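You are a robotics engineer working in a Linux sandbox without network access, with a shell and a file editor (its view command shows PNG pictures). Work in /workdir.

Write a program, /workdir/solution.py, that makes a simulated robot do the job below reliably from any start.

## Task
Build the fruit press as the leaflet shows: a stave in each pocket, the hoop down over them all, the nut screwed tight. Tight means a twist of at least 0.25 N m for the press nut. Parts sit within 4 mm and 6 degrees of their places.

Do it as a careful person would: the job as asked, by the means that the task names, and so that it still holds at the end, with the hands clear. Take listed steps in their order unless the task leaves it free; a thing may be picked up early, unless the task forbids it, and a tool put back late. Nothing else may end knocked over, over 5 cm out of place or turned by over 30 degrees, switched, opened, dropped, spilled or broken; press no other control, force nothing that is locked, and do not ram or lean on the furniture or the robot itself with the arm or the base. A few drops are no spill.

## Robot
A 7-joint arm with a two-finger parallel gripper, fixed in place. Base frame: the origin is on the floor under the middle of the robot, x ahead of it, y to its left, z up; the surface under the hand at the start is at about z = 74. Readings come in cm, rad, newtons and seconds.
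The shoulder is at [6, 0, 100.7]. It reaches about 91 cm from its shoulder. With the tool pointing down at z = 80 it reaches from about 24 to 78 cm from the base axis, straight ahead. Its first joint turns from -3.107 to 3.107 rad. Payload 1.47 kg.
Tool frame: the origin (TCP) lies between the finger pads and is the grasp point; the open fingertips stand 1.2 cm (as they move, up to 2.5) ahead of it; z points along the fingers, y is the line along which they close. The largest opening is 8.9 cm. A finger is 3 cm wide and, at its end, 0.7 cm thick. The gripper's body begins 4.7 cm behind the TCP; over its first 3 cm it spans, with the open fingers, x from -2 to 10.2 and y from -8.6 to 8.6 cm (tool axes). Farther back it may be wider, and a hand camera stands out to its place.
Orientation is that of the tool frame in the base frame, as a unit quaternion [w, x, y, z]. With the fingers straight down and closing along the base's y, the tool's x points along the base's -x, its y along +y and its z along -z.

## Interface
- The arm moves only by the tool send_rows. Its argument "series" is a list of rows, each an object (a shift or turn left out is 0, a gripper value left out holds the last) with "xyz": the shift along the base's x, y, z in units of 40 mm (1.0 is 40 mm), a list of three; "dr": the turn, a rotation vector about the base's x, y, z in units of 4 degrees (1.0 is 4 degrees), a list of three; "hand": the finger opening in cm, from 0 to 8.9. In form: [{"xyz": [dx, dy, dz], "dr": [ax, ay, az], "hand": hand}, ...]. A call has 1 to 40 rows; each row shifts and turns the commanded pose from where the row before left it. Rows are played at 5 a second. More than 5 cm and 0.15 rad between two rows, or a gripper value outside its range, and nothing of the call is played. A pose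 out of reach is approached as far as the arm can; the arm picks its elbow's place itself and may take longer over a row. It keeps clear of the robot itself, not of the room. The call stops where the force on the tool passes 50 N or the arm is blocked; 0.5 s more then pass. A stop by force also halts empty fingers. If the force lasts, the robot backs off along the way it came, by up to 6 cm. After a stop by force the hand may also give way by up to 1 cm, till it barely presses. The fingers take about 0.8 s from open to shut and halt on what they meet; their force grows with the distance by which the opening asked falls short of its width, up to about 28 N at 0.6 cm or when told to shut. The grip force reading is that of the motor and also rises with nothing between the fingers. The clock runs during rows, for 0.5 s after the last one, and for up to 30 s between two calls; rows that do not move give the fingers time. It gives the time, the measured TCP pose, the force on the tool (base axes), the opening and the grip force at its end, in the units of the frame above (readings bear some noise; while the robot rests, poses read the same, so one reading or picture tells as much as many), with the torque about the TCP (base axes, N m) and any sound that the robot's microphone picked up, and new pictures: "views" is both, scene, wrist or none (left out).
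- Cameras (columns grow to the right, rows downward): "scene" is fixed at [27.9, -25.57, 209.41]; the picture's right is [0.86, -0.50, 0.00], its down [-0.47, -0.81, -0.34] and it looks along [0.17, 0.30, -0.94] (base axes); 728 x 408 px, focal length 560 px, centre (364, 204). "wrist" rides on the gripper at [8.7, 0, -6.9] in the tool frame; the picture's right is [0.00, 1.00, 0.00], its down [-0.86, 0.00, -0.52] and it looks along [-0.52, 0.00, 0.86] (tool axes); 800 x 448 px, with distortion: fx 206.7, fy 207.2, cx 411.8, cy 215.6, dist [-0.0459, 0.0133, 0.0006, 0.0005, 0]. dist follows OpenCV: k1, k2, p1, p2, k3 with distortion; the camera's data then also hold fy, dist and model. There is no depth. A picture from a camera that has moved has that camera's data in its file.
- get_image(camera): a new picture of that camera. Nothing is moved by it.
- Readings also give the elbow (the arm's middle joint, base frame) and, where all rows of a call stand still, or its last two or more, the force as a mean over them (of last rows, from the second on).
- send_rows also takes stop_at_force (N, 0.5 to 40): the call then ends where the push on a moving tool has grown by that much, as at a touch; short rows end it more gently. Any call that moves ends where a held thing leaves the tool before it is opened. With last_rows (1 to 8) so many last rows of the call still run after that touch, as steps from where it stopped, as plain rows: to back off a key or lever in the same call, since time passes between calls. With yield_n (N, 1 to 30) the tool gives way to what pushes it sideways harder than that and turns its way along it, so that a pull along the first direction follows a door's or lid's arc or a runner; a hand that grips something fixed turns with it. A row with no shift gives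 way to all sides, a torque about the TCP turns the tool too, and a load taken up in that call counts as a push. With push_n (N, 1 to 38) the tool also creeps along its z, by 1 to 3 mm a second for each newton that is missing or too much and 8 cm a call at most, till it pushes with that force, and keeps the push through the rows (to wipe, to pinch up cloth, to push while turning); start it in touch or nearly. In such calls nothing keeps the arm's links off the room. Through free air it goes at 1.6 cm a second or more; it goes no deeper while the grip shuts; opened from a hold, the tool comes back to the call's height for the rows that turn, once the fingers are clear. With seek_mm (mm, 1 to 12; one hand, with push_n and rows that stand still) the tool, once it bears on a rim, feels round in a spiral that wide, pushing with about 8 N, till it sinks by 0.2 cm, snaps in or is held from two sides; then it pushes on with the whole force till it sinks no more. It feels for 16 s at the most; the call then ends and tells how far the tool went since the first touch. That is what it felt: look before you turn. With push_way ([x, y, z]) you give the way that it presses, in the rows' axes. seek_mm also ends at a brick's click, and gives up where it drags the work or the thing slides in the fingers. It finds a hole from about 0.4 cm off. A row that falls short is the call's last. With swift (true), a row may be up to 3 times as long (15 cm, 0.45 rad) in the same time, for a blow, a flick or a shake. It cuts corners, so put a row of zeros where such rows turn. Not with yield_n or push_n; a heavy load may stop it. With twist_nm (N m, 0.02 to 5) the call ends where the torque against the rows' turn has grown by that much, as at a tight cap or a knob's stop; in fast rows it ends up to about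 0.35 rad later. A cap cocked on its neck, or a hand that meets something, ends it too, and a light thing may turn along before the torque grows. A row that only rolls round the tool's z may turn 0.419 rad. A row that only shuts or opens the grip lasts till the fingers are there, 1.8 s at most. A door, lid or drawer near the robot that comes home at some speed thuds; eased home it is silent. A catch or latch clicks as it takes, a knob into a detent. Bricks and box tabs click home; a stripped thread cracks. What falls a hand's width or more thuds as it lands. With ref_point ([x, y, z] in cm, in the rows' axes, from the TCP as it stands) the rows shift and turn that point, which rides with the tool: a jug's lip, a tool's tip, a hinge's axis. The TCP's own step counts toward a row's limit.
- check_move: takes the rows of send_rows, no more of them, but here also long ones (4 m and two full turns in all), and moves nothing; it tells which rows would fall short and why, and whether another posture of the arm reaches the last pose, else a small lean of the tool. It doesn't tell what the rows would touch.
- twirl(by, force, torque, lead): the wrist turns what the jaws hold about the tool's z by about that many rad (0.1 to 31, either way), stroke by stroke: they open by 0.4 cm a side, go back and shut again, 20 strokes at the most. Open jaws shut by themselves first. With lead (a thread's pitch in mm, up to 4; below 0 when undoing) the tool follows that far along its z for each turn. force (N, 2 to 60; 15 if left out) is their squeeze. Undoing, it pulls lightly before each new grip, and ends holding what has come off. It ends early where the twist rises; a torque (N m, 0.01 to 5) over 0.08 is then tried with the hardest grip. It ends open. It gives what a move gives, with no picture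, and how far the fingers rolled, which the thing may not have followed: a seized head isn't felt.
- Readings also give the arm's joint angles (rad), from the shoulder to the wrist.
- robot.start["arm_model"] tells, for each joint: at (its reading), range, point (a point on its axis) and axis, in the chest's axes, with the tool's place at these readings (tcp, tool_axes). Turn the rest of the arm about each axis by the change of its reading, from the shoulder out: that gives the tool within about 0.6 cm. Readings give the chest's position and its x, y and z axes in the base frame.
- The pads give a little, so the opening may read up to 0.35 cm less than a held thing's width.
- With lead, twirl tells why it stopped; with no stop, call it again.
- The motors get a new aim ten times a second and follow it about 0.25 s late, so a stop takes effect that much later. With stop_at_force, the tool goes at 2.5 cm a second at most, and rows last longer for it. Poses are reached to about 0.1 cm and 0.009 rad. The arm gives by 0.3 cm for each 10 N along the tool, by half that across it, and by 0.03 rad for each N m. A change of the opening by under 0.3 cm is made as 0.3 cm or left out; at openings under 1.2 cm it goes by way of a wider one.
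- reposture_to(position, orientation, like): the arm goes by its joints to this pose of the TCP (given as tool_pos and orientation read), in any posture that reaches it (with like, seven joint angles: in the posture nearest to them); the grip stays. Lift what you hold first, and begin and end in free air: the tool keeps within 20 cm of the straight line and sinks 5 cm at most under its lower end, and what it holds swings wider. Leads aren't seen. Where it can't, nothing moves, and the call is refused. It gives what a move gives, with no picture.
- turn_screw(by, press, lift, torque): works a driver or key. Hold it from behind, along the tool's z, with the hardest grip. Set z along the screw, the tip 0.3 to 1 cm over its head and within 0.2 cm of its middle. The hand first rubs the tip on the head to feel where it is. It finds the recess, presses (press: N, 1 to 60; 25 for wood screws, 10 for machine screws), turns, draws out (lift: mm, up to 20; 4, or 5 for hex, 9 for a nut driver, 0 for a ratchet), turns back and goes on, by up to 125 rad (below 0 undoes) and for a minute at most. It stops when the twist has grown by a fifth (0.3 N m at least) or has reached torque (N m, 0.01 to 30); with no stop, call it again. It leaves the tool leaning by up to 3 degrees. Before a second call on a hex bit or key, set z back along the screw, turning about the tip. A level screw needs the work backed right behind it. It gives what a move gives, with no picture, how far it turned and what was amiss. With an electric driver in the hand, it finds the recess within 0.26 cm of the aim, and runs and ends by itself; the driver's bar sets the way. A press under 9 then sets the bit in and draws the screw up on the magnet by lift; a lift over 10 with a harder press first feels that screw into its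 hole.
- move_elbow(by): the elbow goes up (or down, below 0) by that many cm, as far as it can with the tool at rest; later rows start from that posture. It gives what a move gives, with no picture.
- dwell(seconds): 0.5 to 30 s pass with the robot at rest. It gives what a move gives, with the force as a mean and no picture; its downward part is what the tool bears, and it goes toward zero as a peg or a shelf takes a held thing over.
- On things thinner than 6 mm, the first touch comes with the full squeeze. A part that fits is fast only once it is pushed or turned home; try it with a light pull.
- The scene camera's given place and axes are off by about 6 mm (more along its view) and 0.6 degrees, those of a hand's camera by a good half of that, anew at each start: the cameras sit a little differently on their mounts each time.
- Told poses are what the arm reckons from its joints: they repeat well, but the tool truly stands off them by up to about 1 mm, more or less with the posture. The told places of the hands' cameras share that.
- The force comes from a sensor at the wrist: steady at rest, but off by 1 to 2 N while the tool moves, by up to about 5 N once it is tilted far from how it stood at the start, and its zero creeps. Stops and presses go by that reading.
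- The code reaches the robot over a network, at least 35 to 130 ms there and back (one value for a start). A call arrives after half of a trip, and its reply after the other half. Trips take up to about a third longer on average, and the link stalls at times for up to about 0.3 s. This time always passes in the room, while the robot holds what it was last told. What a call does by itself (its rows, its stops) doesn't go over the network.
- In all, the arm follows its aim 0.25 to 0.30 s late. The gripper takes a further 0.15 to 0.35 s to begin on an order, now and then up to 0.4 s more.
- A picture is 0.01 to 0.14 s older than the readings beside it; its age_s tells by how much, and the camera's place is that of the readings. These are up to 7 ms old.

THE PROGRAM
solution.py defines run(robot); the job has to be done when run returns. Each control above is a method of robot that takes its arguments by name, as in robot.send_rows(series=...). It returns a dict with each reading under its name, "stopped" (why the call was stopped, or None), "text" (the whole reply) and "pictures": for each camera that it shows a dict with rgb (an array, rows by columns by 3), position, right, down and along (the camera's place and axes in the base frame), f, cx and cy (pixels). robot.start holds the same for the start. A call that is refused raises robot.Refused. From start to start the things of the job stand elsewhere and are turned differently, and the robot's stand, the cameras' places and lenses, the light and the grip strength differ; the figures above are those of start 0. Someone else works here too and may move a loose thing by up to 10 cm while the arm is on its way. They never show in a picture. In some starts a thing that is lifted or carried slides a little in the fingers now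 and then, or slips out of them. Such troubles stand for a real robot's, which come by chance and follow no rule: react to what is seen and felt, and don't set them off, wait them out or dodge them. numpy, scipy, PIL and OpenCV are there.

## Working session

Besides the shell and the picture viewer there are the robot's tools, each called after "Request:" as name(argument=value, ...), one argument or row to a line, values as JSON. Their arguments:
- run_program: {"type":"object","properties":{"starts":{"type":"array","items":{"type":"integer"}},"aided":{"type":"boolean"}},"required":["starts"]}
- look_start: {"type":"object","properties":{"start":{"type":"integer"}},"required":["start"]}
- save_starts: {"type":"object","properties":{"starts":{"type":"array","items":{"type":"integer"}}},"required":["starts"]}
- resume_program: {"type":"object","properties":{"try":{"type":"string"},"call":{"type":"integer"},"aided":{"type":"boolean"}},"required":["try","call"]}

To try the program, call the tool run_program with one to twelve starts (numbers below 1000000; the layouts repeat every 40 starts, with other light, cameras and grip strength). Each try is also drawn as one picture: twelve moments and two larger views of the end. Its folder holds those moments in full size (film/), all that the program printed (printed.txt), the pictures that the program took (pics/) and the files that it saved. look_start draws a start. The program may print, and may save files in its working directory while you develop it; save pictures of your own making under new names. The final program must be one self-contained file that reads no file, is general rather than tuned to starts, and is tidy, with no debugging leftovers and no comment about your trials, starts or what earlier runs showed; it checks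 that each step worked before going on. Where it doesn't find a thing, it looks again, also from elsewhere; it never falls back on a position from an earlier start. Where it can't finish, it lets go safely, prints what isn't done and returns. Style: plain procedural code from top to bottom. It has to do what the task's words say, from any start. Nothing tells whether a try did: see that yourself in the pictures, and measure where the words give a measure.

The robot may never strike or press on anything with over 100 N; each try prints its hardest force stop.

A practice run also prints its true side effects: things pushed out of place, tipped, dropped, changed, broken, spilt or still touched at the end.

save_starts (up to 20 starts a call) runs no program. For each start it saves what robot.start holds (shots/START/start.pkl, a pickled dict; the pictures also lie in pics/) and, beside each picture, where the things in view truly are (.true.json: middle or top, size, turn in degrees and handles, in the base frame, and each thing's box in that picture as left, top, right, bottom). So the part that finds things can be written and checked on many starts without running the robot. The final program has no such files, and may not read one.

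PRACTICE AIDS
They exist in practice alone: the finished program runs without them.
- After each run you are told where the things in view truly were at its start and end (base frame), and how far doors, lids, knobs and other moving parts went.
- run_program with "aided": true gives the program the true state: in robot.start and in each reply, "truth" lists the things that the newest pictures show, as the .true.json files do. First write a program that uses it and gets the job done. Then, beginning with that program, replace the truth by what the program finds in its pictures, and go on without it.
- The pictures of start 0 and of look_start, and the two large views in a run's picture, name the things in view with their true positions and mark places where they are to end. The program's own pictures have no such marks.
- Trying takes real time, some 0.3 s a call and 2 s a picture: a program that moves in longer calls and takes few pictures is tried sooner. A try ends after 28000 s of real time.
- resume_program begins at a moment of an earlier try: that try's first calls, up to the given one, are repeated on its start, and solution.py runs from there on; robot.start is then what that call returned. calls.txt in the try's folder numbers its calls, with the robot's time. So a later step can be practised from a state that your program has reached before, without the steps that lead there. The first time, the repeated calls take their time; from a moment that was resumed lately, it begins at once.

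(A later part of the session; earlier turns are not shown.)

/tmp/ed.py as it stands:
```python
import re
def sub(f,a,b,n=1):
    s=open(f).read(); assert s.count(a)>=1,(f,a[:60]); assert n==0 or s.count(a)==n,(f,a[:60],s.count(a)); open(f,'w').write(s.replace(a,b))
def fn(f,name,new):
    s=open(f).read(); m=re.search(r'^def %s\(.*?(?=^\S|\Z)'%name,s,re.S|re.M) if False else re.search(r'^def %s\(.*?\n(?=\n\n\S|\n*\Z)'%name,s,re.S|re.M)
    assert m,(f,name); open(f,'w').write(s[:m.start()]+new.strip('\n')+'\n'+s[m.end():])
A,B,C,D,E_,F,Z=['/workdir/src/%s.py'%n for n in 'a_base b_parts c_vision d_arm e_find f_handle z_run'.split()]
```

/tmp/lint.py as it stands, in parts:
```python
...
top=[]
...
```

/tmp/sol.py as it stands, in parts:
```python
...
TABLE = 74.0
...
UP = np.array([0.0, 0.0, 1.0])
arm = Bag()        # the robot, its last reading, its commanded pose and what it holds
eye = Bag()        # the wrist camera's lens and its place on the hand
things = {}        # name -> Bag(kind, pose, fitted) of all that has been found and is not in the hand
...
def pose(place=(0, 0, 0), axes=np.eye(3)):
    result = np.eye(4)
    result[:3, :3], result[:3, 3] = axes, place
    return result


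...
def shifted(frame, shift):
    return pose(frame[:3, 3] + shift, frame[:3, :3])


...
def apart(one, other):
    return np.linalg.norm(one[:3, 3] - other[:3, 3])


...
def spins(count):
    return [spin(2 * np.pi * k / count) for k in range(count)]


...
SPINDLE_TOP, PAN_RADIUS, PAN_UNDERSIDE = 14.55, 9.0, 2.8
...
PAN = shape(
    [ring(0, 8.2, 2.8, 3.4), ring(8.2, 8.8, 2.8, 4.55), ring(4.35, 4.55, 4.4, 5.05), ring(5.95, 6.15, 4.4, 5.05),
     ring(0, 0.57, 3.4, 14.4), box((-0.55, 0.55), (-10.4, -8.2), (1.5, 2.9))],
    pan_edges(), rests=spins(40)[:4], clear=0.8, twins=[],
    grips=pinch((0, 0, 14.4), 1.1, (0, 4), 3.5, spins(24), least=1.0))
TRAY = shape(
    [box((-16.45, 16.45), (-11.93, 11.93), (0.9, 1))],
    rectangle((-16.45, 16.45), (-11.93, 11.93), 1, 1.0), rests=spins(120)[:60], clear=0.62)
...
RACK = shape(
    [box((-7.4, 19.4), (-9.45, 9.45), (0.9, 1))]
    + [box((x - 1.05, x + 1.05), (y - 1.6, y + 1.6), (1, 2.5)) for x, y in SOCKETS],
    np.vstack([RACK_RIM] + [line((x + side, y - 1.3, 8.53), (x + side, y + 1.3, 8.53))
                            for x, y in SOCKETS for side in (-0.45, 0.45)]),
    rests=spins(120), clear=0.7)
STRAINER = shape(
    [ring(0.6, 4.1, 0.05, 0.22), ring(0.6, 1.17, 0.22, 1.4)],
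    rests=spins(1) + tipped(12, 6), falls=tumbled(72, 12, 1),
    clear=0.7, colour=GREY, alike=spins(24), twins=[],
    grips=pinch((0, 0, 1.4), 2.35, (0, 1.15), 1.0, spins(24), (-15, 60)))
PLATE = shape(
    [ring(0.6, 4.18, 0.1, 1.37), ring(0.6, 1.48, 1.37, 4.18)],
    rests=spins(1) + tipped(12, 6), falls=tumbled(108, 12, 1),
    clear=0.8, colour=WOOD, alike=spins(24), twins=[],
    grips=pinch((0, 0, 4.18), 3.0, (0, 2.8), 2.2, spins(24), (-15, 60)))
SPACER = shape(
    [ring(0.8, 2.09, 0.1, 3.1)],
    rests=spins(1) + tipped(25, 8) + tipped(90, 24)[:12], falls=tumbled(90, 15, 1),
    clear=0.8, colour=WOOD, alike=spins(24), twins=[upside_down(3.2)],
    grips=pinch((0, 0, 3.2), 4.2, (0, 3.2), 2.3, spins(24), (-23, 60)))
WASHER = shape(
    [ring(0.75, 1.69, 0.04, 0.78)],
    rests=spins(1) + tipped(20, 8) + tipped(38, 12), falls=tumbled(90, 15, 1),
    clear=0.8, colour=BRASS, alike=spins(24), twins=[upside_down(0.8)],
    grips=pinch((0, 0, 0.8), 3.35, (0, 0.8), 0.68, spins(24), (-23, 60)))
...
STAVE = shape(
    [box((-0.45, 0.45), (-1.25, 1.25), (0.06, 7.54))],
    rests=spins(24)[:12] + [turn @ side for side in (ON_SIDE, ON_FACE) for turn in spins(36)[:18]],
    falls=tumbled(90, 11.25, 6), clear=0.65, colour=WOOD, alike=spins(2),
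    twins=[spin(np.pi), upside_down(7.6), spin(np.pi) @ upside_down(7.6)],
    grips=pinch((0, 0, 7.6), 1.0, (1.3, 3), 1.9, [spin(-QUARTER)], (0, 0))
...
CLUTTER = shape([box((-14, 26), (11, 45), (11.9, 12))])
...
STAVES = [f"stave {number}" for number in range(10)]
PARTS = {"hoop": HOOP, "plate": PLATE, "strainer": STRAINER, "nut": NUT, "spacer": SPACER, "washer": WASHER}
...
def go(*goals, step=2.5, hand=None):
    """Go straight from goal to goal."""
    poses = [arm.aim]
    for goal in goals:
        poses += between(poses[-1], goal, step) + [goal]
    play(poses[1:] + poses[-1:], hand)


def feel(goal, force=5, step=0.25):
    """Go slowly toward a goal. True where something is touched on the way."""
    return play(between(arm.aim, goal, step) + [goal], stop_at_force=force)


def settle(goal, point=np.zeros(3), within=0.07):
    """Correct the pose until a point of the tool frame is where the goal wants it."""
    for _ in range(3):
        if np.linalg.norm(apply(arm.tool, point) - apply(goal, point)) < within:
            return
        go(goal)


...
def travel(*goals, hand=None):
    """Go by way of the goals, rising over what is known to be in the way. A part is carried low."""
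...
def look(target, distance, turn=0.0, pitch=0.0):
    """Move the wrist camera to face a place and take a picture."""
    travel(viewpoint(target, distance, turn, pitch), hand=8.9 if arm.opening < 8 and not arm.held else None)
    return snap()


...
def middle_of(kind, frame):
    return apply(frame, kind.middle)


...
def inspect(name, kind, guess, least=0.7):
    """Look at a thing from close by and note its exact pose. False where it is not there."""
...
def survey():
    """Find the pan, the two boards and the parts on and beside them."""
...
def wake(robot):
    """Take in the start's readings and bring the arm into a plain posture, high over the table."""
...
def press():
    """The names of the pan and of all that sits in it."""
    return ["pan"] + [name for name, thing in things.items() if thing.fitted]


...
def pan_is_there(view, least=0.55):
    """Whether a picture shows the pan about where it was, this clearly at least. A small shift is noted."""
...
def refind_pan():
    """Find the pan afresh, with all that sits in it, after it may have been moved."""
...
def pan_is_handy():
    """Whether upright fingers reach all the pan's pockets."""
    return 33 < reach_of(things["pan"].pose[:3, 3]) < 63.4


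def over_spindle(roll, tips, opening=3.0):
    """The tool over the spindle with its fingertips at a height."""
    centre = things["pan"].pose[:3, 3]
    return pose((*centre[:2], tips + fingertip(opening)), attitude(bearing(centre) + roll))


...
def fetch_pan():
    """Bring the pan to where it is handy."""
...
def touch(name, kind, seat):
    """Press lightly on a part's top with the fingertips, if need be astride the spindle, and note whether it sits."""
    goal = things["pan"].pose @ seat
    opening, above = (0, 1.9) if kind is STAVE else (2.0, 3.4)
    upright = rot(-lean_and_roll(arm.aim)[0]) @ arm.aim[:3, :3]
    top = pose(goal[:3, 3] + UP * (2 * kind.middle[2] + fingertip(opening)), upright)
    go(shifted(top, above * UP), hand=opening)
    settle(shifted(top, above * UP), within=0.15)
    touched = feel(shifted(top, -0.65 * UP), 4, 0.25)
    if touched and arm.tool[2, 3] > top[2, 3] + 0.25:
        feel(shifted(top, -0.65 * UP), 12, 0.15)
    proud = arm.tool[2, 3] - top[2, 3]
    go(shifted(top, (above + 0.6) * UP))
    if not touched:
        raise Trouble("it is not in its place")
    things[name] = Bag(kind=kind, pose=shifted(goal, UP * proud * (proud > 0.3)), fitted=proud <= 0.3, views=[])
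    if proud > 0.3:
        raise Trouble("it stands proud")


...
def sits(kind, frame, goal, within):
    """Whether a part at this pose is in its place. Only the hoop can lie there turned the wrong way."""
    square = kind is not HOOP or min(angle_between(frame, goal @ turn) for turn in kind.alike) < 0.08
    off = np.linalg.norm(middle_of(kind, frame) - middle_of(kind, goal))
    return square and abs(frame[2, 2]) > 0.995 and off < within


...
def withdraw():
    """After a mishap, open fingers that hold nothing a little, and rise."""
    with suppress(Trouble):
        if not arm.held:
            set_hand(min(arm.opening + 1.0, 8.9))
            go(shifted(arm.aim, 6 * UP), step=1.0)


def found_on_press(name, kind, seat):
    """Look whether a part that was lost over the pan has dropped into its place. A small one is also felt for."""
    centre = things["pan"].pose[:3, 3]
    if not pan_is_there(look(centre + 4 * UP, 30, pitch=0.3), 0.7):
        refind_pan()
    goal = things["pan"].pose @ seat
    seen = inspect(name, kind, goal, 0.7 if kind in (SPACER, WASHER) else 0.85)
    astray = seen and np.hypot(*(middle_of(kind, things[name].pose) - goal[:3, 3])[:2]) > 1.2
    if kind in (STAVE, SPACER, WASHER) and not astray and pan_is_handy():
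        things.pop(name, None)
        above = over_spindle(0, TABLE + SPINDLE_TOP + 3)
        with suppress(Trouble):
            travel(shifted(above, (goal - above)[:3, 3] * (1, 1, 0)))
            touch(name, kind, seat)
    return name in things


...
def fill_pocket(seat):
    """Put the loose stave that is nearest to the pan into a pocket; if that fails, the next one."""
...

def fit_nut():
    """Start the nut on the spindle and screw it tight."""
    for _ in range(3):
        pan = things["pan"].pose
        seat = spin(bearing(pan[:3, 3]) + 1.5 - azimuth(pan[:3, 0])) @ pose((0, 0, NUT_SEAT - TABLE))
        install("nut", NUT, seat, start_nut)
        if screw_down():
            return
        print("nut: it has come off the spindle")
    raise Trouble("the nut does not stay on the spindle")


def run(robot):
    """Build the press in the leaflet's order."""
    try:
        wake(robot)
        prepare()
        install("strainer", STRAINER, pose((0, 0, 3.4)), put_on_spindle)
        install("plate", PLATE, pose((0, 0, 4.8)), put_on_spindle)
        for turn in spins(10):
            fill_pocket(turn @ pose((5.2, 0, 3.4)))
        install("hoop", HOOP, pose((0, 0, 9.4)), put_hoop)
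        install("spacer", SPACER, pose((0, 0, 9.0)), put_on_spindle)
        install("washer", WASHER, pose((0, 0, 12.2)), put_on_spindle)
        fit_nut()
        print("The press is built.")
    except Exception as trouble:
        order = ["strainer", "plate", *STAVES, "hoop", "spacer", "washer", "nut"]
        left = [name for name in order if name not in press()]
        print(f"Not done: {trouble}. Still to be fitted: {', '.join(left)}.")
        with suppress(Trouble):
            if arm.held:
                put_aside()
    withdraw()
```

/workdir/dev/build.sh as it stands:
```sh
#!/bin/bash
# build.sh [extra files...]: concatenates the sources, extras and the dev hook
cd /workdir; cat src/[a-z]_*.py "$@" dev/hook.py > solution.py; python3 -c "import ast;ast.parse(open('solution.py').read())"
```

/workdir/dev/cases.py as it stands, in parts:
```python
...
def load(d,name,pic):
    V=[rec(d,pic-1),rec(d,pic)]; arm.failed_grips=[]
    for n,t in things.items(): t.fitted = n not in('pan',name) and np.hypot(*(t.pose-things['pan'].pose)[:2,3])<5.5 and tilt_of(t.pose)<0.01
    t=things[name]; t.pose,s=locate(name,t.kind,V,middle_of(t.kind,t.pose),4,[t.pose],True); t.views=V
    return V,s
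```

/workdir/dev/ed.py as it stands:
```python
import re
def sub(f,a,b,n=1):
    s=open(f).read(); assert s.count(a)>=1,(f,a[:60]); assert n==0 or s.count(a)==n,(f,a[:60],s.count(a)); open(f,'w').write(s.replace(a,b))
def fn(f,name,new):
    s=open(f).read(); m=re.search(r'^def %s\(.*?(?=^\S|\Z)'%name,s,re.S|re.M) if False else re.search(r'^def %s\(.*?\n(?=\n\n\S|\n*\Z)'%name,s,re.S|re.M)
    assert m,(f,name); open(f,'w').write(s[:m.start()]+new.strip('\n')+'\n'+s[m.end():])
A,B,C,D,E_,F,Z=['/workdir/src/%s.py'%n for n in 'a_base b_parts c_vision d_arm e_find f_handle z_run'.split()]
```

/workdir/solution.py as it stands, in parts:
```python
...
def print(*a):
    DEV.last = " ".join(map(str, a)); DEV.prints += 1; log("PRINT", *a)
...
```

```bash
cd /workdir; cat > /tmp/e1.py <<'EOF'
exec(open('dev/ed.py').read())
sub(F,'''    go(shifted(top, above * UP), hand=opening)
    settle(shifted(top, above * UP), within=0.15)
    touched = feel(shifted(top, -0.65 * UP), 4, 0.25)
    if touched and arm.tool[2, 3] > top[2, 3] + 0.25:
        feel(shifted(top, -0.65 * UP), 12, 0.15)
    proud = arm.tool[2, 3] - top[2, 3]
    go(shifted(top, (above + 0.6) * UP))
''','''    over, under = shifted(top, above * UP), shifted(top, -0.65 * UP)
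    go(over, hand=opening)
    settle(over, within=0.15)
    touched = feel(under, 4, 0.25)
    if touched and arm.tool[2, 3] > top[2, 3] + 0.25:
        feel(under, 12, 0.15)
        go(over)
        touched = feel(under, 4, 0.25)
    proud = arm.tool[2, 3] - top[2, 3]
    go(shifted(over, 0.6 * UP))
''')
sub(F,'''    """Press lightly on a part's top with the fingertips, if need be astride the spindle, and note whether it sits."""
''','''    """Feel for a part's top with the fingertips, if need be astride the spindle, and note whether it sits.

    One that stands proud gets a firmer push and is then felt for again.
    """
''')
fn(Z,'found_on_press','''
def check_pan():
    """Look whether the pan is still in its place, and find it if not."""
    if not pan_is_there(look(things["pan"].pose[:3, 3] + 4 * UP, 30, pitch=0.3), 0.7):
        refind_pan()


def felt_in_place(name, kind, seat):
    """Go over a part's seat and feel whether it is there."""
    things.pop(name, None)
    above, goal = over_spindle(0, TABLE + SPINDLE_TOP + 3), things["pan"].pose @ seat
    with suppress(Trouble):
        travel(shifted(above, (goal - above)[:3, 3] * (1, 1, 0)))
        touch(name, kind, seat)
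    return name in press()


def found_on_press(name, kind, seat):
    """Look whether a part that was lost over the pan has dropped into its place. A small one is also felt for."""
    check_pan()
    goal = things["pan"].pose @ seat
    seen = inspect(name, kind, goal, 0.7 if kind in (SPACER, WASHER) else 0.85)
    astray = seen and np.hypot(*(middle_of(kind, things[name].pose) - goal[:3, 3])[:2]) > 1.2
    if kind in (STAVE, SPACER, WASHER) and not astray and pan_is_handy():
        felt_in_place(name, kind, seat)
    return name in things
''')
sub(Z,'''def fit_nut():''','''def fit_staves():
    """Fill the ten pockets, then feel that each stave still stands in its own."""
    seats = [turn @ pose((5.2, 0, 3.4)) for turn in spins(10)]
    for seat in seats:
        fill_pocket(seat)
    check_pan()
    if not pan_is_handy():
        fetch_pan()
    for seat in seats:
        name = min(STAVES, key=lambda name: apart(things[name].pose, things["pan"].pose @ seat))
        if not felt_in_place(name, STAVE, seat):
            print(f"{name}: it has left its pocket")
            fill_pocket(seat)


def fit_nut():''')
sub(Z,'''        for turn in spins(10):
            fill_pocket(turn @ pose((5.2, 0, 3.4)))
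''','''        fit_staves()
''')
EOF
python3 /tmp/e1.py; cat src/[a-z]_*.py > solution.py; cp solution.py /tmp/sol.py; python3 /tmp/lint.py; awk 'length>120' src/*.py; grep -n "STEP\|HANG\|proud\|PLAN" runs/036_start379/log.txt | sed -n 1,200p | cut -c1-190 | tail -60
```

```text
unused ['run']
dups []
go unused set() undefined {'hand', 'step'} shadows set()
travel unused set() undefined {'hand'} shadows set()
1863 Counter({120: 2})
33 []
22:[19 43s] STEP find rack
24:[19 43s] STEP inspect rack
30:[23 80s] STEP find tray
32:[23 80s] STEP inspect tray
48:[31 141s] STEP install strainer
49:[31 141s] STEP inspect strainer
57:[37 152s] PLAN strainer [64.63 15.24 75.01  0.18  0.  ] w 2.35 pitch 0 goal [57.35 35.41 77.4  22.06  0.  ] True
58:[37 152s] STEP grasp strainer
69:[46 165s] STEP hover 
74:[48 169s]     HANG strainer [57.32 35.41 89.48 21.83  0.13] -> [57.37 35.49 89.57 21.84  0.24] 0.98
75:[48 169s] STEP insert 
81:[51 174s] STEP lower 
83:[52 180s] STEP let_go 
86:[54 184s] STEP see_seated strainer
107:[55 184s] STEP install plate
108:[55 184s] STEP inspect plate
116:[61 196s] PLAN plate [77.27  3.6  74.96  0.12  0.  ] w 3.0 pitch 7 goal [57.33 35.47 78.8  37.09  0.  ] True
117:[61 196s] STEP grasp plate
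129:[71 216s] STEP hover 
134:[73 222s]     HANG plate [57.23 35.44 89.44 37.06  0.1 ] -> [57.3  35.54 89.53 37.03  2.29] 0.85
135:[73 222s] STEP insert 
144:[79 231s] STEP lower 
146:[80 238s] STEP let_go 
149:[82 242s] STEP see_seated plate
168:[83 242s] STEP install stave 2
169:[83 242s] PLAN stave 2 [35.17 40.42 75.   44.34  0.04] w 1.0 pitch 0 goal [  55.33   30.67   77.4  -112.84    0.  ] True
170:[83 242s] STEP grasp stave 2
181:[92 259s] STEP hover 
187:[95 268s]     HANG stave 2 [  53.31   25.83   79.79 -112.6     0.23] -> [  53.22   25.9    79.82 -112.59    0.14] 1.11
190:[97 272s] STEP insert 
195:[101 279s] STEP lower 
197:[102 281s] STEP let_go 
200:[104 284s] STEP touch stave 2
204:[107 289s] STEP install stave 1
205:[107 289s] PLAN stave 1 [31.95 37.28 75.01 44.34  0.04] w 1.0 pitch 0 goal [ 58.5   30.46  77.4  -76.94   0.  ] True
206:[107 289s] STEP grasp stave 1
218:[117 309s] STEP hover 
224:[120 317s]     HANG stave 1 [ 59.74  25.18  79.78 -77.14   0.25] -> [ 59.65  25.19  79.8  -77.13   0.14] 0.97
227:[122 321s] STEP insert 
230:[124 326s] STEP lower 
232:[125 327s] STEP let_go 
235:[127 330s] STEP touch stave 1
239:[130 335s] STEP install stave 9
240:[130 335s] PLAN stave 9 [33.91 48.15 75.   44.34  0.04] w 1.0 pitch 0 goal [ 61.21  32.09  77.4  -41.06   0.  ] True
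241:[130 335s] STEP grasp stave 9
254:[141 355s] STEP hover 
260:[144 364s]     HANG stave 9 [ 65.07  28.64  79.69 -40.87   0.31] -> [ 64.99  28.64  79.68 -40.85   0.67] 1.06
263:[146 368s] STEP insert 
266:[148 372s] STEP lower 
268:[149 374s] STEP let_go 
271:[151 377s] STEP touch stave 9
275:[154 382s] STEP install stave 5
276:[154 382s] PLAN stave 5 [30.69 45.   75.   44.34  0.04] w 1.0 pitch 0 goal [62.43 34.99 77.4  -5.05  0.  ] True
277:[154 382s] STEP grasp stave 5
289:[164 400s] STEP hover 
294:[166 406s]     HANG stave 5 [64.98 34.76 79.8  -4.78  0.35] -> [65.01 34.78 79.85 -4.79  0.9 ] 0.96
297:[168 410s] STEP insert 
300:[170 414s] STEP lower 
302:[171 416s] STEP let_go 
305:[173 419s] STEP touch stave 5
```

```bash
cd /workdir; cat runs/036_start379/printed.txt; sed -n 236,280p runs/036_start379/log.txt | cut -c1-200; sed -n 125,185p runs/035_start379/calls.txt | paste - - - -
```

```text
Not done: enough. Still to be fitted: stave 0, stave 3, stave 4, stave 6, stave 7, stave 8, hoop, spacer, washer, nut. | prints 1 sim 427.6 calls 178 pics 31 real 386
[128 331s]   send_rows 3  [58.48, 30.44, 89.28] F [-0.2, 0.4, -0.1] T [-0.05, -0.05, 0.0] w 0.0 J [ 0.4  0.5  0.1  1.5 -0.1  1.1  0.4] 
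[129 334s]   send_rows 12 {'stop_at_force': 4} [58.49, 30.43, 87.48] F [-0.2, 0.1, 0.8] T [-0.02, -0.03, 0.0] w 0.0 J [ 0.4  0.5  0.1  1.6 -0.1  1.   0.4] stopped in row 10: the force on the tool chan
[130 335s]   send_rows 3  [58.37, 30.46, 89.94] F [-0.1, 0.5, 0.3] T [-0.06, -0.03, 0.01] w 0.0 J [ 0.4  0.5  0.1  1.5 -0.1  1.1  0.3] 
[130 335s] STEP install stave 9
[130 335s] PLAN stave 9 [33.91 48.15 75.   44.34  0.04] w 1.0 pitch 0 goal [ 61.21  32.09  77.4  -41.06   0.  ] True
[130 335s] STEP grasp stave 9
[131 336s]   send_rows 3  [58.39, 30.46, 93.35] F [-0.1, 0.3, -0.1] T [-0.03, -0.03, 0.0] w 0.0 J [ 0.4  0.5  0.1  1.5 -0.1  1.2  0.3] 
[132 343s]   send_rows 27  [33.98, 48.07, 90.22] F [0.0, 0.4, 0.0] T [-0.06, -0.01, 0.01] w 2.6 J [ 0.5  0.4  0.6  1.8 -0.3  1.  -1.1] 
[133 343s] pic 27
[133 343s]     fit STAVE 1 [33.91 48.15 75.   44.34  0.04] -> [33.86 48.07 75.   44.38  0.03] 0.68
[134 344s]   send_rows 4  [33.86, 47.97, 86.13] F [0.0, 0.4, 0.0] T [-0.06, -0.02, 0.0] w 2.6 J [ 0.5  0.5  0.6  1.8 -0.3  0.9 -1.1] 
[135 347s]   send_rows 11 {'stop_at_force': 6} [33.93, 47.99, 83.16] F [-0.1, 0.1, 0.3] T [-0.02, -0.03, 0.01] w 2.6 J [ 0.5  0.5  0.6  1.8 -0.3  0.9 -1.1] 
[136 348s]   send_rows 3  [33.92, 47.99, 83.17] F [-0.2, 0.2, 0.3] T [-0.03, -0.04, 0.0] w 2.6 J [ 0.5  0.5  0.6  1.8 -0.3  0.9 -1.1] 
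[137 350s]   send_rows 3  [33.92, 47.99, 83.17] F [-0.1, 0.3, 0.4] T [-0.04, -0.03, 0.01] w 2.6 J [ 0.5  0.5  0.6  1.8 -0.3  0.9 -1.1] 
[138 351s]   send_rows 3  [33.79, 48.07, 83.16] F [0.0, 0.3, 0.1] T [-0.04, -0.02, 0.02] w 2.6 J [ 0.5  0.5  0.6  1.8 -0.3  0.9 -1.1] 
[139 352s]   send_rows 3  [33.79, 48.07, 83.16] F [0.1, 0.2, 0.1] T [-0.04, 0.0, 0.01] w 2.6 J [ 0.5  0.5  0.6  1.8 -0.3  0.9 -1.1] 
[140 354s]   send_rows 1  [33.9, 48.1, 83.17] F [-0.2, 0.3, 0.1] T [-0.05, -0.04, 0.01] w 1.0 J [ 0.5  0.5  0.6  1.8 -0.3  0.9 -1.1] 
[141 355s]   send_rows 6  [33.85, 48.06, 85.41] F [0.0, 0.3, -0.1] T [-0.05, -0.02, 0.0] w 1.0 J [ 0.5  0.5  0.6  1.8 -0.3  0.9 -1.1] 
[141 355s] STEP hover 
[142 356s]   move_elbow 0 {'by': 10} [33.87, 48.06, 85.43] F [-0.1, 0.1, -0.2] T [-0.03, -0.02, 0.01] w 1.0 J [ 0.7  0.4  0.3  1.8 -0.2  0.9 -1.2] 
[143 364s]   send_rows 33  [65.11, 28.64, 87.86] F [-0.3, 0.2, -0.1] T [-0.03, -0.06, 0.0] w 1.0 J [ 0.4  0.7  0.   1.2  0.   1.2 -0.4] 
[144 364s] pic 28
[144 364s]     fit PAN 1 [  57.29   35.5    74.   -113.06    0.  ] -> [  57.25   35.45   74.   -113.05    0.03] 0.86
[144 364s]     fit PAN 1 [  57.29   35.5    74.   -113.06    0.  ] -> [  57.25   35.44   74.01 -113.03    0.1 ] 0.86
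[144 364s]     HANG stave 9 [ 65.07  28.64  79.69 -40.87   0.31] -> [ 64.99  28.64  79.68 -40.85   0.67] 1.06
[145 365s]   send_rows 3  [65.08, 28.75, 87.97] F [-0.2, 0.0, -0.2] T [-0.01, -0.04, 0.0] w 1.0 J [ 0.5  0.7 -0.   1.2 -0.   1.2 -0.4] 
[146 368s]   send_rows 12 {'stop_at_force': 8} [61.18, 32.05, 88.0] F [0.0, 0.1, 0.0] T [-0.02, -0.01, 0.0] w 1.0 J [ 0.5  0.7  0.   1.4 -0.   1.1 -0.3] 
[146 368s] STEP insert 
[147 370s]   send_rows 5  [61.18, 32.03, 87.74] F [-0.1, 0.0, 0.0] T [0.0, -0.02, 0.0] w 1.0 J [ 0.5  0.7  0.   1.4 -0.   1.1 -0.3] 
[148 372s]   send_rows 11 {'stop_at_force': 10} [61.2, 32.04, 86.5] F [0.0, 0.2, -0.1] T [-0.03, 0.0, 0.01] w 1.0 J [ 0.5  0.7 -0.   1.4  0.   1.1 -0.3] 
[148 372s] STEP lower 
[149 374s]   send_rows 5 {'stop_at_force': 10} [61.17, 32.05, 85.66] F [-0.1, 0.2, -0.2] T [-0.03, -0.02, 0.02] w 1.0 J [ 0.5  0.7 -0.   1.4  0.   1.1 -0.3] 
[149 374s] STEP let_go 
[150 375s]   send_rows 1  [61.17, 32.05, 85.66] F [-0.2, 0.2, -0.1] T [-0.02, -0.04, 0.02] w 1.59 J [ 0.5  0.7 -0.   1.4  0.   1.1 -0.3] 
[151 377s]   send_rows 6  [61.13, 32.04, 89.51] F [-0.3, 0.4, -0.1] T [-0.06, -0.05, 0.0] w 1.59 J [ 0.5  0.6 -0.   1.4  0.   1.1 -0.3] 
[151 377s] STEP touch stave 9
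[152 378s]   send_rows 3  [61.18, 32.01, 89.28] F [-0.2, 0.3, 0.0] T [-0.03, -0.03, 0.01] w 0.0 J [ 0.5  0.6 -0.   1.3  0.   1.2 -0.3] 
[153 381s]   send_rows 12 {'stop_at_force': 4} [61.24, 32.01, 87.51] F [-0.1, 0.1, 0.9] T [-0.03, -0.02, 0.02] w 0.0 J [ 0.5  0.7 -0.   1.4  0.   1.1 -0.3] stopped in row 11: the force on the tool cha
[154 382s]   send_rows 3  [61.12, 32.02, 89.94] F [0.0, 0.4, 0.0] T [-0.06, -0.02, 0.0] w 0.0 J [ 0.5  0.6 -0.   1.3  0.   1.2 -0.3] 
[154 382s] STEP install stave 5
[154 382s] PLAN stave 5 [30.69 45.   75.   44.34  0.04] w 1.0 pitch 0 goal [62.43 34.99 77.4  -5.05  0.  ] True
[154 382s] STEP grasp stave 5
[155 383s]   send_rows 3  [61.1, 32.03, 93.39] F [-0.2, 0.2, 0.1] T [-0.02, -0.04, 0.0] w 0.0 J [ 0.5  0.6 -0.   1.3  0.   1.2 -0.3] 
[156 389s]   send_rows 20  [30.64, 45.05, 90.18] F [-0.1, 0.2, -0.1] T [-0.02, -0.02, 0.01] w 2.6 J [ 0.7  0.2  0.4  2.  -0.1  1.  -1.2] 
[157 389s] pic 29
125 335.9 s send_rows	126 337.6 s send_rows	127 338.9 s send_rows	128 341.5 s send_rows
129 342.7 s send_rows	130 344.0 s send_rows	131 350.6 s send_rows	132 350.6 s get_image
133 352.1 s send_rows	134 355.1 s send_rows	135 356.4 s send_rows	136 357.6 s send_rows
137 358.8 s send_rows	138 360.2 s send_rows	139 362.0 s send_rows	140 363.1 s move_elbow
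141 370.3 s send_rows	142 370.4 s get_image	143 371.8 s send_rows	144 374.8 s send_rows
145 376.4 s send_rows	146 377.6 s send_rows	147 378.8 s send_rows	148 380.0 s send_rows
149 382.9 s send_rows	150 384.4 s send_rows	151 385.7 s send_rows	152 386.9 s send_rows
153 389.7 s send_rows	154 391.3 s send_rows	155 394.1 s send_rows	156 395.8 s send_rows
157 397.4 s send_rows	158 398.6 s send_rows	159 400.4 s send_rows	160 401.6 s send_rows
161 403.4 s send_rows	162 405.7 s send_rows	163 406.9 s send_rows	164 408.1 s send_rows
165 410.5 s send_rows	166 411.6 s send_rows	167 416.4 s send_rows	168 416.5 s get_image
169 419.8 s send_rows	170 419.8 s get_image	171 434.8 s send_rows	172 434.9 s get_image
173 438.3 s send_rows	174 438.4 s get_image	175 441.7 s send_rows	176 441.7 s get_image
177 456.1 s send_rows	178 458.3 s send_rows	179 460.1 s send_rows	180 462.5 s send_rows
181 463.7 s send_rows	182 464.8 s send_rows	183 467.6 s send_rows	184 467.6 s get_image
185 469.1 s send_rows			
```

```bash
cd /workdir; cat > /tmp/res379.py <<'EOF'

def run(robot):
    wake(robot)
    saved = dict(PARTS); del PARTS['strainer'], PARTS['plate']
    survey()
    PARTS.update(saved)
    pan = things['pan'].pose
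    things['strainer'] = Bag(kind=STRAINER, pose=pan @ pose((0, 0, 3.4)), fitted=True, views=[])
    things['plate'] = Bag(kind=PLATE, pose=pan @ pose((0, 0, 4.8)), fitted=True, views=[])
    seats = [turn @ pose((5.2, 0, 3.4)) for turn in spins(10)]
    for n, s in (('stave 2', 0), ('stave 1', 1)):
        things[n] = Bag(kind=STAVE, pose=pan @ seats[s], fitted=True, views=[])
    things.pop('stave 9')
    fill_pocket(seats[2])
    print("done", press())
    withdraw()
EOF
dev/build.sh /tmp/res379.py
```

```text
(no output)
```

Request:
resume_program(
  try="035_start379",
  call=182,
)

```text
start 379: the program ran to its end; ended at 465 s after 0 calls; force stops 0; side effects: none; picture: runs/037_start379/film.png
truly, at the start (base frame, cm): press pan middle [56.6, 35.8, 81.3], turned -113.0 degrees; stave middle [19.8, 43.4, 78.8], turned 44.0 degrees; stave middle [23.0, 46.5, 78.8], turned 44.0 degrees; stave middle [26.2, 49.7, 78.8], turned 44.0 degrees; stave middle [24.2, 38.8, 78.8], turned 44.0 degrees; stave middle [27.5, 41.9, 78.8], turned 44.0 degrees; stave middle [30.7, 45.1, 78.8], turned 44.0 degrees; stave middle [28.7, 34.2, 78.8], turned 44.0 degrees; stave middle [31.9, 37.3, 78.8], turned 44.0 degrees; stave middle [35.2, 40.5, 78.8], turned 44.0 degrees; stave middle [33.9, 48.2, 78.8], turned 44.0 degrees; basket hoop middle [87.4, 15.8, 75.9], turned 63.0 degrees; strainer disc middle [64.6, 15.3, 75.7], turned 134.0 degrees; pressing plate middle [77.3, 3.6, 77.1], turned -45.0 degrees; spacer block middle [55.0, 8.5, 76.1], turned 96.0 degrees; thrust washer middle [65.1, 2.2, 75.4], turned -45.0 degrees
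truly, at the end (base frame, cm): press pan middle [56.6, 35.8, 81.3], turned -113.0 degrees; stave middle [19.8, 43.4, 78.8], turned 44.0 degrees; stave middle [23.0, 46.5, 78.8], turned 44.0 degrees; stave middle [26.2, 49.7, 78.8], turned 44.0 degrees; stave middle [24.2, 38.8, 78.8], turned 44.0 degrees; stave middle [27.5, 41.9, 78.8], turned 44.0 degrees; stave middle [30.7, 45.1, 78.8], turned 44.0 degrees; stave middle [28.7, 34.2, 78.8], turned 44.0 degrees; stave middle [58.5, 30.4, 81.2], turned -77.0 degrees; stave middle [55.4, 30.7, 81.2], turned -113.0 degrees; stave middle [62.1, 32.9, 82.0], turned -41.0 degrees; basket hoop middle [87.4, 15.8, 75.9], turned 63.0 degrees; strainer disc middle [57.4, 35.5, 78.1], turned 155.0 degrees; pressing plate middle [57.3, 35.5, 80.9], turned -8.0 degrees; spacer block middle [55.0, 8.5, 76.1], turned 96.0 degrees; thrust washer middle [65.1, 2.2, 75.4], turned -45.0 degrees
Traceback (most recent call last):
  File "solution.py", line 1941, in run
    try: _run(Spy(robot))
         ~~~~^^^^^^^^^^^^
  File "solution.py", line 1865, in run
    wake(robot)
    ~~~~^^^^^^^
  File "solution.py", line 1091, in wake
    start, camera = robot.start, robot.start["pictures"]["wrist"]
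                                 ~~~~~~~~~~~~~~~~~~~~~~~^^^^^^^^^
KeyError: 'wrist'
 | prints 1 sim 0 calls 0 pics 0 real 278
```

```bash
cd /workdir; sed -i 's/^    wake(robot)$/    robot.start["pictures"] = robot.get_image(camera="wrist")["pictures"]\n    wake(robot)/' /tmp/res379.py; dev/build.sh /tmp/res379.py; cat dev/hook.py | head -60
```

```text
# ================= development hook (not part of the final program)
import pickle, time, builtins, json
DEV = Bag(n=0, truth=None, log=open("log.txt", "w"), t0=time.time(), sim=0, calls=0, quiet=False, prints=0, last='')
np.set_printoptions(precision=2, suppress=True, linewidth=200)
def log(*a):
    builtins.print(f"[{DEV.calls} {DEV.sim:.0f}s]", *a, file=DEV.log, flush=True)
def ypr(f): return np.r_[f[:3, 3], np.degrees(azimuth(f[:3, 0])), np.degrees(tilt_of(f))].round(2)
class Spy:
    def __init__(s, robot): s._r = robot; s.start = robot.start; s.Refused = robot.Refused
    def __getattr__(s, name):
        f = getattr(s._r, name)
        def call(**kw):
            if name == "send_rows" and globals().get("meddle"): kw = meddle(kw)
            r = f(**kw); DEV.calls += 1; DEV.sim = r.get("time_s", DEV.sim)
            if name == "get_image":
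                DEV.truth = r.get("truth")
                rec = dict(rgb=r["pictures"]["wrist"]["rgb"], tool=arm.tool, opening=arm.opening, truth=DEV.truth, eye=dict(vars(eye)), shoulder=arm.shoulder,
                           things={k: t.pose for k, t in things.items()}, held=arm.held and (arm.held.name, arm.held.pose), call=DEV.calls)
                pickle.dump(rec, open(f"v{DEV.n:03d}.pkl", "wb")); log("pic", DEV.n); DEV.n += 1
            elif "tool_pos" in r:
                heard = [l for l in r["text"].split("\n") if "heard" in l]
                log(" ", name, len(kw.get("series", [])), {k: v for k, v in kw.items() if k not in ("series", "like", "position", "orientation")} or "", r["tool_pos"], "F", r["force"], "T", r["wrist_torque"], "w", r["gripper_width"], "J", np.round(r["joint angles"], 1), (r["stopped"] or "")[:60], *heard)
            return r
        return call
def print(*a):
    DEV.last = " ".join(map(str, a)); DEV.prints += 1; log("PRINT", *a)
_fit = fit
KINDS = {id(v): k for k, v in list(globals().items()) if isinstance(v, Bag) and hasattr(v, "solids")}
def fit(kind, start, views, *a, **k):
    f, m = _fit(kind, start, views, *a, **k)
    if not DEV.quiet: log("    fit", KINDS.get(id(kind)), len(views), ypr(start), "->", ypr(f), round(float(m), 2))
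    return f, m
def _trace(n):
    f = globals()[n]
    def g(*a, **k):
        log("STEP", n, a[0] if a and isinstance(a[0], str) else ""); return f(*a, **k)
    globals()[n] = g
for _n in "install insert lower touch set_down put_aside fetch_pan refind_pan find inspect grasp hover let_go see_seated regrip see_nut found_on_press drag untwist".split():
    if _n != "untwist": _trace(_n)
_locate = sightings
def sightings(name, kind, views, place, radius, *a, **k):
    DEV.quiet = True; t = time.time()
    try: res = _locate(name, kind, views, place, radius, *a, **k); f, m = res[0]
    finally: DEV.quiet = False
    tr = ""
    if f is not None and DEV.truth:
        mid = middle_of(kind, f); key = name.split()[0]
        c = [t_ for t_ in DEV.truth if key in t_["name"] and "board" not in t_["name"]]
        if c: b = min(c, key=lambda t_: np.linalg.norm(mid - t_["centre"])); tr = f"truth off {np.linalg.norm(mid - b['centre']):.2f} tilt {b['tilt']}"
    log("LOCATE", name, radius, f is not None and ypr(f), round(float(m), 2), f"{time.time() - t:.0f}s", tr, "next", [round(float(x[1]), 2) for x in res[1:3]]); return res
_plan = plan
def plan(name, seat):
    r = _plan(name, seat)
    if r: log("PLAN", name, ypr(r[0]), "w", r[1].width, "pitch", round(np.degrees(r[1].pitch)), "goal", ypr(r[2]), r[3])
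    return r
_fm = fit_mount
def fit_mount(g, v):
    DEV.quiet = True; f = _fm(g, v); DEV.quiet = False
    log("    fit PAN 6", ypr(f), np.round([agreement(PAN, f, [x]) for x in v], 2)); return f
```

Request:
resume_program(
  try="035_start379",
  call=182,
)

```text
start 379: the program ran to its end; ended at 465 s after 1 calls; force stops 0; side effects: none; picture: runs/038_start379/film.png
truly, at the start (base frame, cm): press pan middle [56.6, 35.8, 81.3], turned -113.0 degrees; stave middle [19.8, 43.4, 78.8], turned 44.0 degrees; stave middle [23.0, 46.5, 78.8], turned 44.0 degrees; stave middle [26.2, 49.7, 78.8], turned 44.0 degrees; stave middle [24.2, 38.8, 78.8], turned 44.0 degrees; stave middle [27.5, 41.9, 78.8], turned 44.0 degrees; stave middle [30.7, 45.1, 78.8], turned 44.0 degrees; stave middle [28.7, 34.2, 78.8], turned 44.0 degrees; stave middle [31.9, 37.3, 78.8], turned 44.0 degrees; stave middle [35.2, 40.5, 78.8], turned 44.0 degrees; stave middle [33.9, 48.2, 78.8], turned 44.0 degrees; basket hoop middle [87.4, 15.8, 75.9], turned 63.0 degrees; strainer disc middle [64.6, 15.3, 75.7], turned 134.0 degrees; pressing plate middle [77.3, 3.6, 77.1], turned -45.0 degrees; spacer block middle [55.0, 8.5, 76.1], turned 96.0 degrees; thrust washer middle [65.1, 2.2, 75.4], turned -45.0 degrees
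truly, at the end (base frame, cm): press pan middle [56.6, 35.8, 81.3], turned -113.0 degrees; stave middle [19.8, 43.4, 78.8], turned 44.0 degrees; stave middle [23.0, 46.5, 78.8], turned 44.0 degrees; stave middle [26.2, 49.7, 78.8], turned 44.0 degrees; stave middle [24.2, 38.8, 78.8], turned 44.0 degrees; stave middle [27.5, 41.9, 78.8], turned 44.0 degrees; stave middle [30.7, 45.1, 78.8], turned 44.0 degrees; stave middle [28.7, 34.2, 78.8], turned 44.0 degrees; stave middle [58.5, 30.4, 81.2], turned -77.0 degrees; stave middle [55.4, 30.7, 81.2], turned -113.0 degrees; stave middle [62.1, 32.9, 82.0], turned -41.0 degrees; basket hoop middle [87.4, 15.8, 75.9], turned 63.0 degrees; strainer disc middle [57.4, 35.5, 78.1], turned 155.0 degrees; pressing plate middle [57.3, 35.5, 80.9], turned -8.0 degrees; spacer block middle [55.0, 8.5, 76.1], turned 96.0 degrees; thrust washer middle [65.1, 2.2, 75.4], turned -45.0 degrees
")["pictures"]
                              ~~~~~~~~~~~~~~~^^^^^^^^^^^^^^^^
  File "solution.py", line 1897, in call
    rec = dict(rgb=r["pictures"]["wrist"]["rgb"], tool=arm.tool, opening=arm.opening, truth=DEV.truth, eye=dict(vars(eye)), shoulder=arm.shoulder,
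                                                       ^^^^^^^^
AttributeError: 'types.SimpleNamespace' object has no attribute 'tool'
 | prints 1 sim 0 calls 1 pics 0 real 1
```

```bash
cd /workdir; sed -i 's/= robot.get_image(camera/= robot._r.get_image(camera/' /tmp/res379.py; dev/build.sh /tmp/res379.py
```

```text
(no output)
```

Request:
resume_program(
  try="035_start379",
  call=182,
)

```text
start 379: the program ran to its end; ended at 467 s after 2 calls; force stops 0; side effects: none; picture: runs/039_start379/film.png
truly, at the start (base frame, cm): press pan middle [56.6, 35.8, 81.3], turned -113.0 degrees; stave middle [19.8, 43.4, 78.8], turned 44.0 degrees; stave middle [23.0, 46.5, 78.8], turned 44.0 degrees; stave middle [26.2, 49.7, 78.8], turned 44.0 degrees; stave middle [24.2, 38.8, 78.8], turned 44.0 degrees; stave middle [27.5, 41.9, 78.8], turned 44.0 degrees; stave middle [30.7, 45.1, 78.8], turned 44.0 degrees; stave middle [28.7, 34.2, 78.8], turned 44.0 degrees; stave middle [31.9, 37.3, 78.8], turned 44.0 degrees; stave middle [35.2, 40.5, 78.8], turned 44.0 degrees; stave middle [33.9, 48.2, 78.8], turned 44.0 degrees; basket hoop middle [87.4, 15.8, 75.9], turned 63.0 degrees; strainer disc middle [64.6, 15.3, 75.7], turned 134.0 degrees; pressing plate middle [77.3, 3.6, 77.1], turned -45.0 degrees; spacer block middle [55.0, 8.5, 76.1], turned 96.0 degrees; thrust washer middle [65.1, 2.2, 75.4], turned -45.0 degrees
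truly, at the end (base frame, cm): press pan middle [56.6, 35.8, 81.3], turned -113.0 degrees; stave middle [19.8, 43.4, 78.8], turned 44.0 degrees; stave middle [23.0, 46.5, 78.8], turned 44.0 degrees; stave middle [26.2, 49.7, 78.8], turned 44.0 degrees; stave middle [24.2, 38.8, 78.8], turned 44.0 degrees; stave middle [27.5, 41.9, 78.8], turned 44.0 degrees; stave middle [30.7, 45.1, 78.8], turned 44.0 degrees; stave middle [28.7, 34.2, 78.8], turned 44.0 degrees; stave middle [58.5, 30.4, 81.2], turned -77.0 degrees; stave middle [55.4, 30.7, 81.2], turned -113.0 degrees; stave middle [62.1, 32.9, 82.0], turned -41.0 degrees; basket hoop middle [87.4, 15.8, 75.9], turned 63.0 degrees; strainer disc middle [57.4, 35.5, 78.1], turned 155.0 degrees; pressing plate middle [57.3, 35.5, 80.9], turned -8.0 degrees; spacer block middle [55.0, 8.5, 76.1], turned 96.0 degrees; thrust washer middle [65.1, 2.2, 75.4], turned -45.0 degrees
~~~^^^^^^^
  File "solution.py", line 1101, in wake
    play([shifted(arm.aim, UP * lift) for lift in np.linspace(0, max(0, TABLE + 36 - arm.tool[2, 3]), 6)])
    ~~~~^^^^^^^^^^^^^^^^^^^^^^^^^^^^^^^^^^^^^^^^^^^^^^^^^^^^^^^^^^^^^^^^^^^^^^^^^^^^^^^^^^^^^^^^^^^^^^^^^^
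  File "solution.py", line 668, in play
    raise Trouble(arm.stopped or "the arm fell short")
<run_path>.Trouble: the arm fell short
 | prints 1 sim 466.9 calls 1 pics 0 real 2
```

```bash
cd /workdir; python3 - <<'EOF'
s=open('/tmp/res379.py').read()
s=s.replace('''    robot.start["pictures"] =''','''    robot._r.send_rows(series=[{"xyz":[0,0,0.5]}]*5+[{"xyz":[-0.5,-0.25,0.2]}]*10+[{}]*2)
    am = robot.start["arm_model"]; robot.start = dict(robot.start, **robot._r.dwell(seconds=0.5)); robot.start["arm_model"] = am
    robot.start["pictures"] =''')
open('/tmp/res379.py','w').write(s)
EOF
dev/build.sh /tmp/res379.py
```

```text
(no output)
```

Request:
resume_program(
  try="035_start379",
  call=182,
)

```text
start 379: the program ran to its end; ended at 710 s after 92 calls; force stops 0; side effects: none; picture: runs/040_start379/film.png
truly, at the start (base frame, cm): press pan middle [56.6, 35.8, 81.3], turned -113.0 degrees; stave middle [19.8, 43.4, 78.8], turned 44.0 degrees; stave middle [23.0, 46.5, 78.8], turned 44.0 degrees; stave middle [26.2, 49.7, 78.8], turned 44.0 degrees; stave middle [24.2, 38.8, 78.8], turned 44.0 degrees; stave middle [27.5, 41.9, 78.8], turned 44.0 degrees; stave middle [30.7, 45.1, 78.8], turned 44.0 degrees; stave middle [28.7, 34.2, 78.8], turned 44.0 degrees; stave middle [31.9, 37.3, 78.8], turned 44.0 degrees; stave middle [35.2, 40.5, 78.8], turned 44.0 degrees; stave middle [33.9, 48.2, 78.8], turned 44.0 degrees; basket hoop middle [87.4, 15.8, 75.9], turned 63.0 degrees; strainer disc middle [64.6, 15.3, 75.7], turned 134.0 degrees; pressing plate middle [77.3, 3.6, 77.1], turned -45.0 degrees; spacer block middle [55.0, 8.5, 76.1], turned 96.0 degrees; thrust washer middle [65.1, 2.2, 75.4], turned -45.0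 degrees
truly, at the end (base frame, cm): press pan middle [56.6, 35.8, 81.3], turned -113.0 degrees; stave middle [19.8, 43.4, 78.8], turned 44.0 degrees; stave middle [23.0, 46.5, 78.8], turned 44.0 degrees; stave middle [26.2, 49.7, 78.8], turned 44.0 degrees; stave middle [24.2, 38.8, 78.8], turned 44.0 degrees; stave middle [27.5, 41.9, 78.8], turned 44.0 degrees; stave middle [30.7, 45.1, 78.8], turned 44.0 degrees; stave middle [28.7, 34.2, 78.8], turned 44.0 degrees; stave middle [58.5, 30.4, 81.2], turned -77.0 degrees; stave middle [55.4, 30.7, 81.2], turned -113.0 degrees; stave middle [62.1, 32.9, 82.0], turned -41.0 degrees; basket hoop middle [87.4, 15.8, 75.9], turned 63.0 degrees; pressing plate middle [57.3, 35.5, 80.9], turned -8.0 degrees; spacer block middle [55.0, 8.5, 76.1], turned 96.0 degrees; thrust washer middle [65.1, 2.2, 75.4], turned -45.0 degrees; press nut middle [73.8, -7.9, 76.2], turned -61.0 degrees
 line 1944, in run
    try: _run(Spy(robot))
         ~~~~^^^^^^^^^^^^
  File "solution.py", line 1870, in run
    survey()
    ~~~~~~^^
  File "solution.py", line 1072, in survey
    views = [find_pan(), things["pan"].views[-1]]
             ~~~~~~~~^^
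  File "solution.py", line 1066, in find_pan
    raise Missing("the pan is nowhere to be seen")
<run_path>.Missing: the pan is nowhere to be seen
 | prints 1 sim 709.6 calls 88 pics 34 real 152
```

```bash
cd /workdir; python3 - <<'EOF'
import pickle,numpy as np
r=pickle.load(open('runs/036_start379/v028.pkl','rb'))
th={k:v.tolist() for k,v in r['things'].items()}
print(list(th))
s='''
def run(robot):
    robot._r.send_rows(series=[{"xyz":[0,0,0.5]}]*5+[{"xyz":[-0.5,-0.25,0.2]}]*10+[{}]*2)
    am = robot.start["arm_model"]; robot.start = dict(robot.start, **robot._r.dwell(seconds=0.5)); robot.start["arm_model"] = am
    robot.start["pictures"] = robot._r.get_image(camera="wrist")["pictures"]
    wake(robot)
    eye.mount = np.array(%r)
    K = dict(PARTS, pan=PAN, rack=RACK, tray=TRAY, clutter=CLUTTER)
    for n, p in %r.items():
        things[n] = Bag(kind=K.get(n, STAVE), pose=np.array(p), fitted=n in ("strainer", "plate", "stave 1", "stave 2"), views=[])
    seats = [turn @ pose((5.2, 0, 3.4)) for turn in spins(10)]
    fill_pocket(seats[2])
    print("done", press())
    withdraw()
'''%(r['eye']['mount'].tolist(),th)
open('/tmp/res379.py','w').write(s)
EOF
dev/build.sh /tmp/res379.py
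```

```text
['pan', 'rack', 'stave 0', 'stave 3', 'stave 4', 'stave 5', 'stave 6', 'stave 7', 'stave 8', 'clutter', 'tray', 'hoop', 'nut', 'spacer', 'washer', 'strainer', 'plate', 'stave 2', 'stave 1']
```

Request:
resume_program(
  try="035_start379",
  call=182,
)

```text
start 379: the program ran to its end; ended at 724 s after 132 calls; force stops 0; side effects: none; picture: runs/041_start379/film.png
truly, at the start (base frame, cm): press pan middle [56.6, 35.8, 81.3], turned -113.0 degrees; stave middle [19.8, 43.4, 78.8], turned 44.0 degrees; stave middle [23.0, 46.5, 78.8], turned 44.0 degrees; stave middle [26.2, 49.7, 78.8], turned 44.0 degrees; stave middle [24.2, 38.8, 78.8], turned 44.0 degrees; stave middle [27.5, 41.9, 78.8], turned 44.0 degrees; stave middle [30.7, 45.1, 78.8], turned 44.0 degrees; stave middle [28.7, 34.2, 78.8], turned 44.0 degrees; stave middle [31.9, 37.3, 78.8], turned 44.0 degrees; stave middle [35.2, 40.5, 78.8], turned 44.0 degrees; stave middle [33.9, 48.2, 78.8], turned 44.0 degrees; basket hoop middle [87.4, 15.8, 75.9], turned 63.0 degrees; strainer disc middle [64.6, 15.3, 75.7], turned 134.0 degrees; pressing plate middle [77.3, 3.6, 77.1], turned -45.0 degrees; spacer block middle [55.0, 8.5, 76.1], turned 96.0 degrees; thrust washer middle [65.1, 2.2, 75.4], turned -45.0 degrees
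truly, at the end (base frame, cm): press pan middle [56.6, 35.8, 81.3], turned -113.0 degrees; stave middle [19.8, 43.4, 78.8], turned 44.0 degrees; stave middle [23.0, 46.5, 78.8], turned 44.0 degrees; stave middle [26.2, 49.7, 78.8], turned 44.0 degrees; stave middle [24.2, 38.8, 78.8], turned 44.0 degrees; stave middle [27.5, 41.9, 78.8], turned 44.0 degrees; stave middle [30.7, 45.1, 78.8], turned 44.0 degrees; stave middle [28.7, 34.2, 78.8], turned 44.0 degrees; stave middle [58.5, 30.4, 81.2], turned -77.0 degrees; stave middle [55.4, 30.7, 81.2], turned -113.0 degrees; stave middle [61.3, 32.1, 81.2], turned 139.0 degrees; basket hoop middle [87.4, 15.8, 75.9], turned 63.0 degrees; strainer disc middle [57.4, 35.5, 78.1], turned 155.0 degrees; pressing plate middle [57.4, 35.5, 80.9], turned -8.0 degrees; spacer block middle [55.0, 8.5, 76.1], turned 96.0 degrees; thrust washer middle [65.1, 2.2, 75.4], turned -45.0 degrees
done ['pan', 'strainer', 'plate', 'stave 2', 'stave 1', 'stave 9'] | prints 3 sim 723.6 calls 129 pics 19 real 199
```

```bash
cd /workdir; grep -n "STEP\|HANG\|PRINT\|PLAN\|LOCATE" runs/041_start379/log.txt | cut -c1-190
```

```text
3:[2 473s] STEP install stave 9
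4:[2 473s] STEP found_on_press stave 9
10:[5 477s] STEP inspect stave 9
15:[9 484s] LOCATE stave 9 4 [ 65.01  35.92  78.33 -99.72  82.68] 0.51 11s  next [0.49, 0.42]
17:[10 498s] STEP touch stave 9
24:[16 509s] PLAN stave 9 [ 61.3   31.99  78.21 -40.99   0.  ] w 1.0 pitch 0 goal [ 61.3   31.99  77.4  -40.99   0.  ] True
25:[16 509s] STEP grasp stave 9
36:[25 523s] STEP hover 
41:[27 526s]     HANG stave 9 [ 65.26  28.53  79.81 -41.07   0.27] -> [ 65.14  28.42  79.87 -41.07   0.49] 0.88
44:[29 531s] STEP insert 
47:[31 535s] STEP lower 
49:[32 537s] STEP let_go 
52:[34 540s] STEP touch stave 9
59:[40 552s] PRINT stave 9: it is not in its place
62:[42 556s] STEP found_on_press stave 9
68:[45 559s] STEP inspect stave 9
73:[49 566s] LOCATE stave 9 4 [ 62.83  29.53  79.2  175.14  94.12] 1.21 1s  next [0.36, 0.3]
74:[49 566s] PLAN stave 9 [ 67.46  35.53  78.65 175.14  85.88] w 7.6 pitch -82 goal [  58.87   22.01   74.5  -172.7    90.  ] False
75:[49 566s] STEP grasp stave 9
86:[58 584s] PRINT stave 9: stopped in row 1: the held thing left the tool; the commanded pose is now the measured one
89:[60 588s] STEP inspect stave 9
96:[66 598s] LOCATE stave 9 4 [  61.72   28.44   79.16 -153.73   94.81] 1.12 1s  next [0.46, 0.32]
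97:[66 598s] PLAN stave 9 [66.48 34.33 78.52 26.27 85.19] w 7.6 pitch 90 goal [53.59 23.13 74.5  13.87 90.  ] False
98:[66 598s] STEP grasp stave 9
108:[74 615s] STEP set_down 
112:[77 623s] STEP let_go 
115:[79 626s] STEP inspect stave 9
120:[83 634s] LOCATE stave 9 4 [ 53.64  23.18  74.5  124.83  90.  ] 1.11 0s  next [0.0]
121:[83 634s] PLAN stave 9 [ 53.64  23.18  74.5  -55.17  90.  ] w 2.6 pitch -38 goal [ 44.6   23.13  73.99 120.     0.  ] False
122:[83 634s] STEP grasp stave 9
132:[91 650s] STEP set_down 
136:[94 659s] STEP let_go 
139:[96 662s] STEP inspect stave 9
148:[104 681s] LOCATE stave 9 4 [ 44.7   22.86  73.99 125.31   0.  ] 1.03 0s  next [0.0]
149:[104 681s] PLAN stave 9 [ 44.7   22.86  73.99 -54.69   0.  ] w 1.0 pitch 0 goal [ 61.28  32.    77.4  -40.96   0.  ] True
150:[104 681s] STEP grasp stave 9
160:[112 693s] STEP hover 
165:[114 698s]     HANG stave 9 [ 65.31  28.44  79.74 -41.33   0.14] -> [ 65.22  28.44  79.75 -41.31   0.31] 1.1
168:[116 702s] STEP insert 
174:[121 710s] STEP lower 
176:[122 712s] STEP let_go 
179:[124 715s] STEP touch stave 9
183:[127 720s] PRINT done ['pan', 'strainer', 'plate', 'stave 2', 'stave 1', 'stave 9']
```

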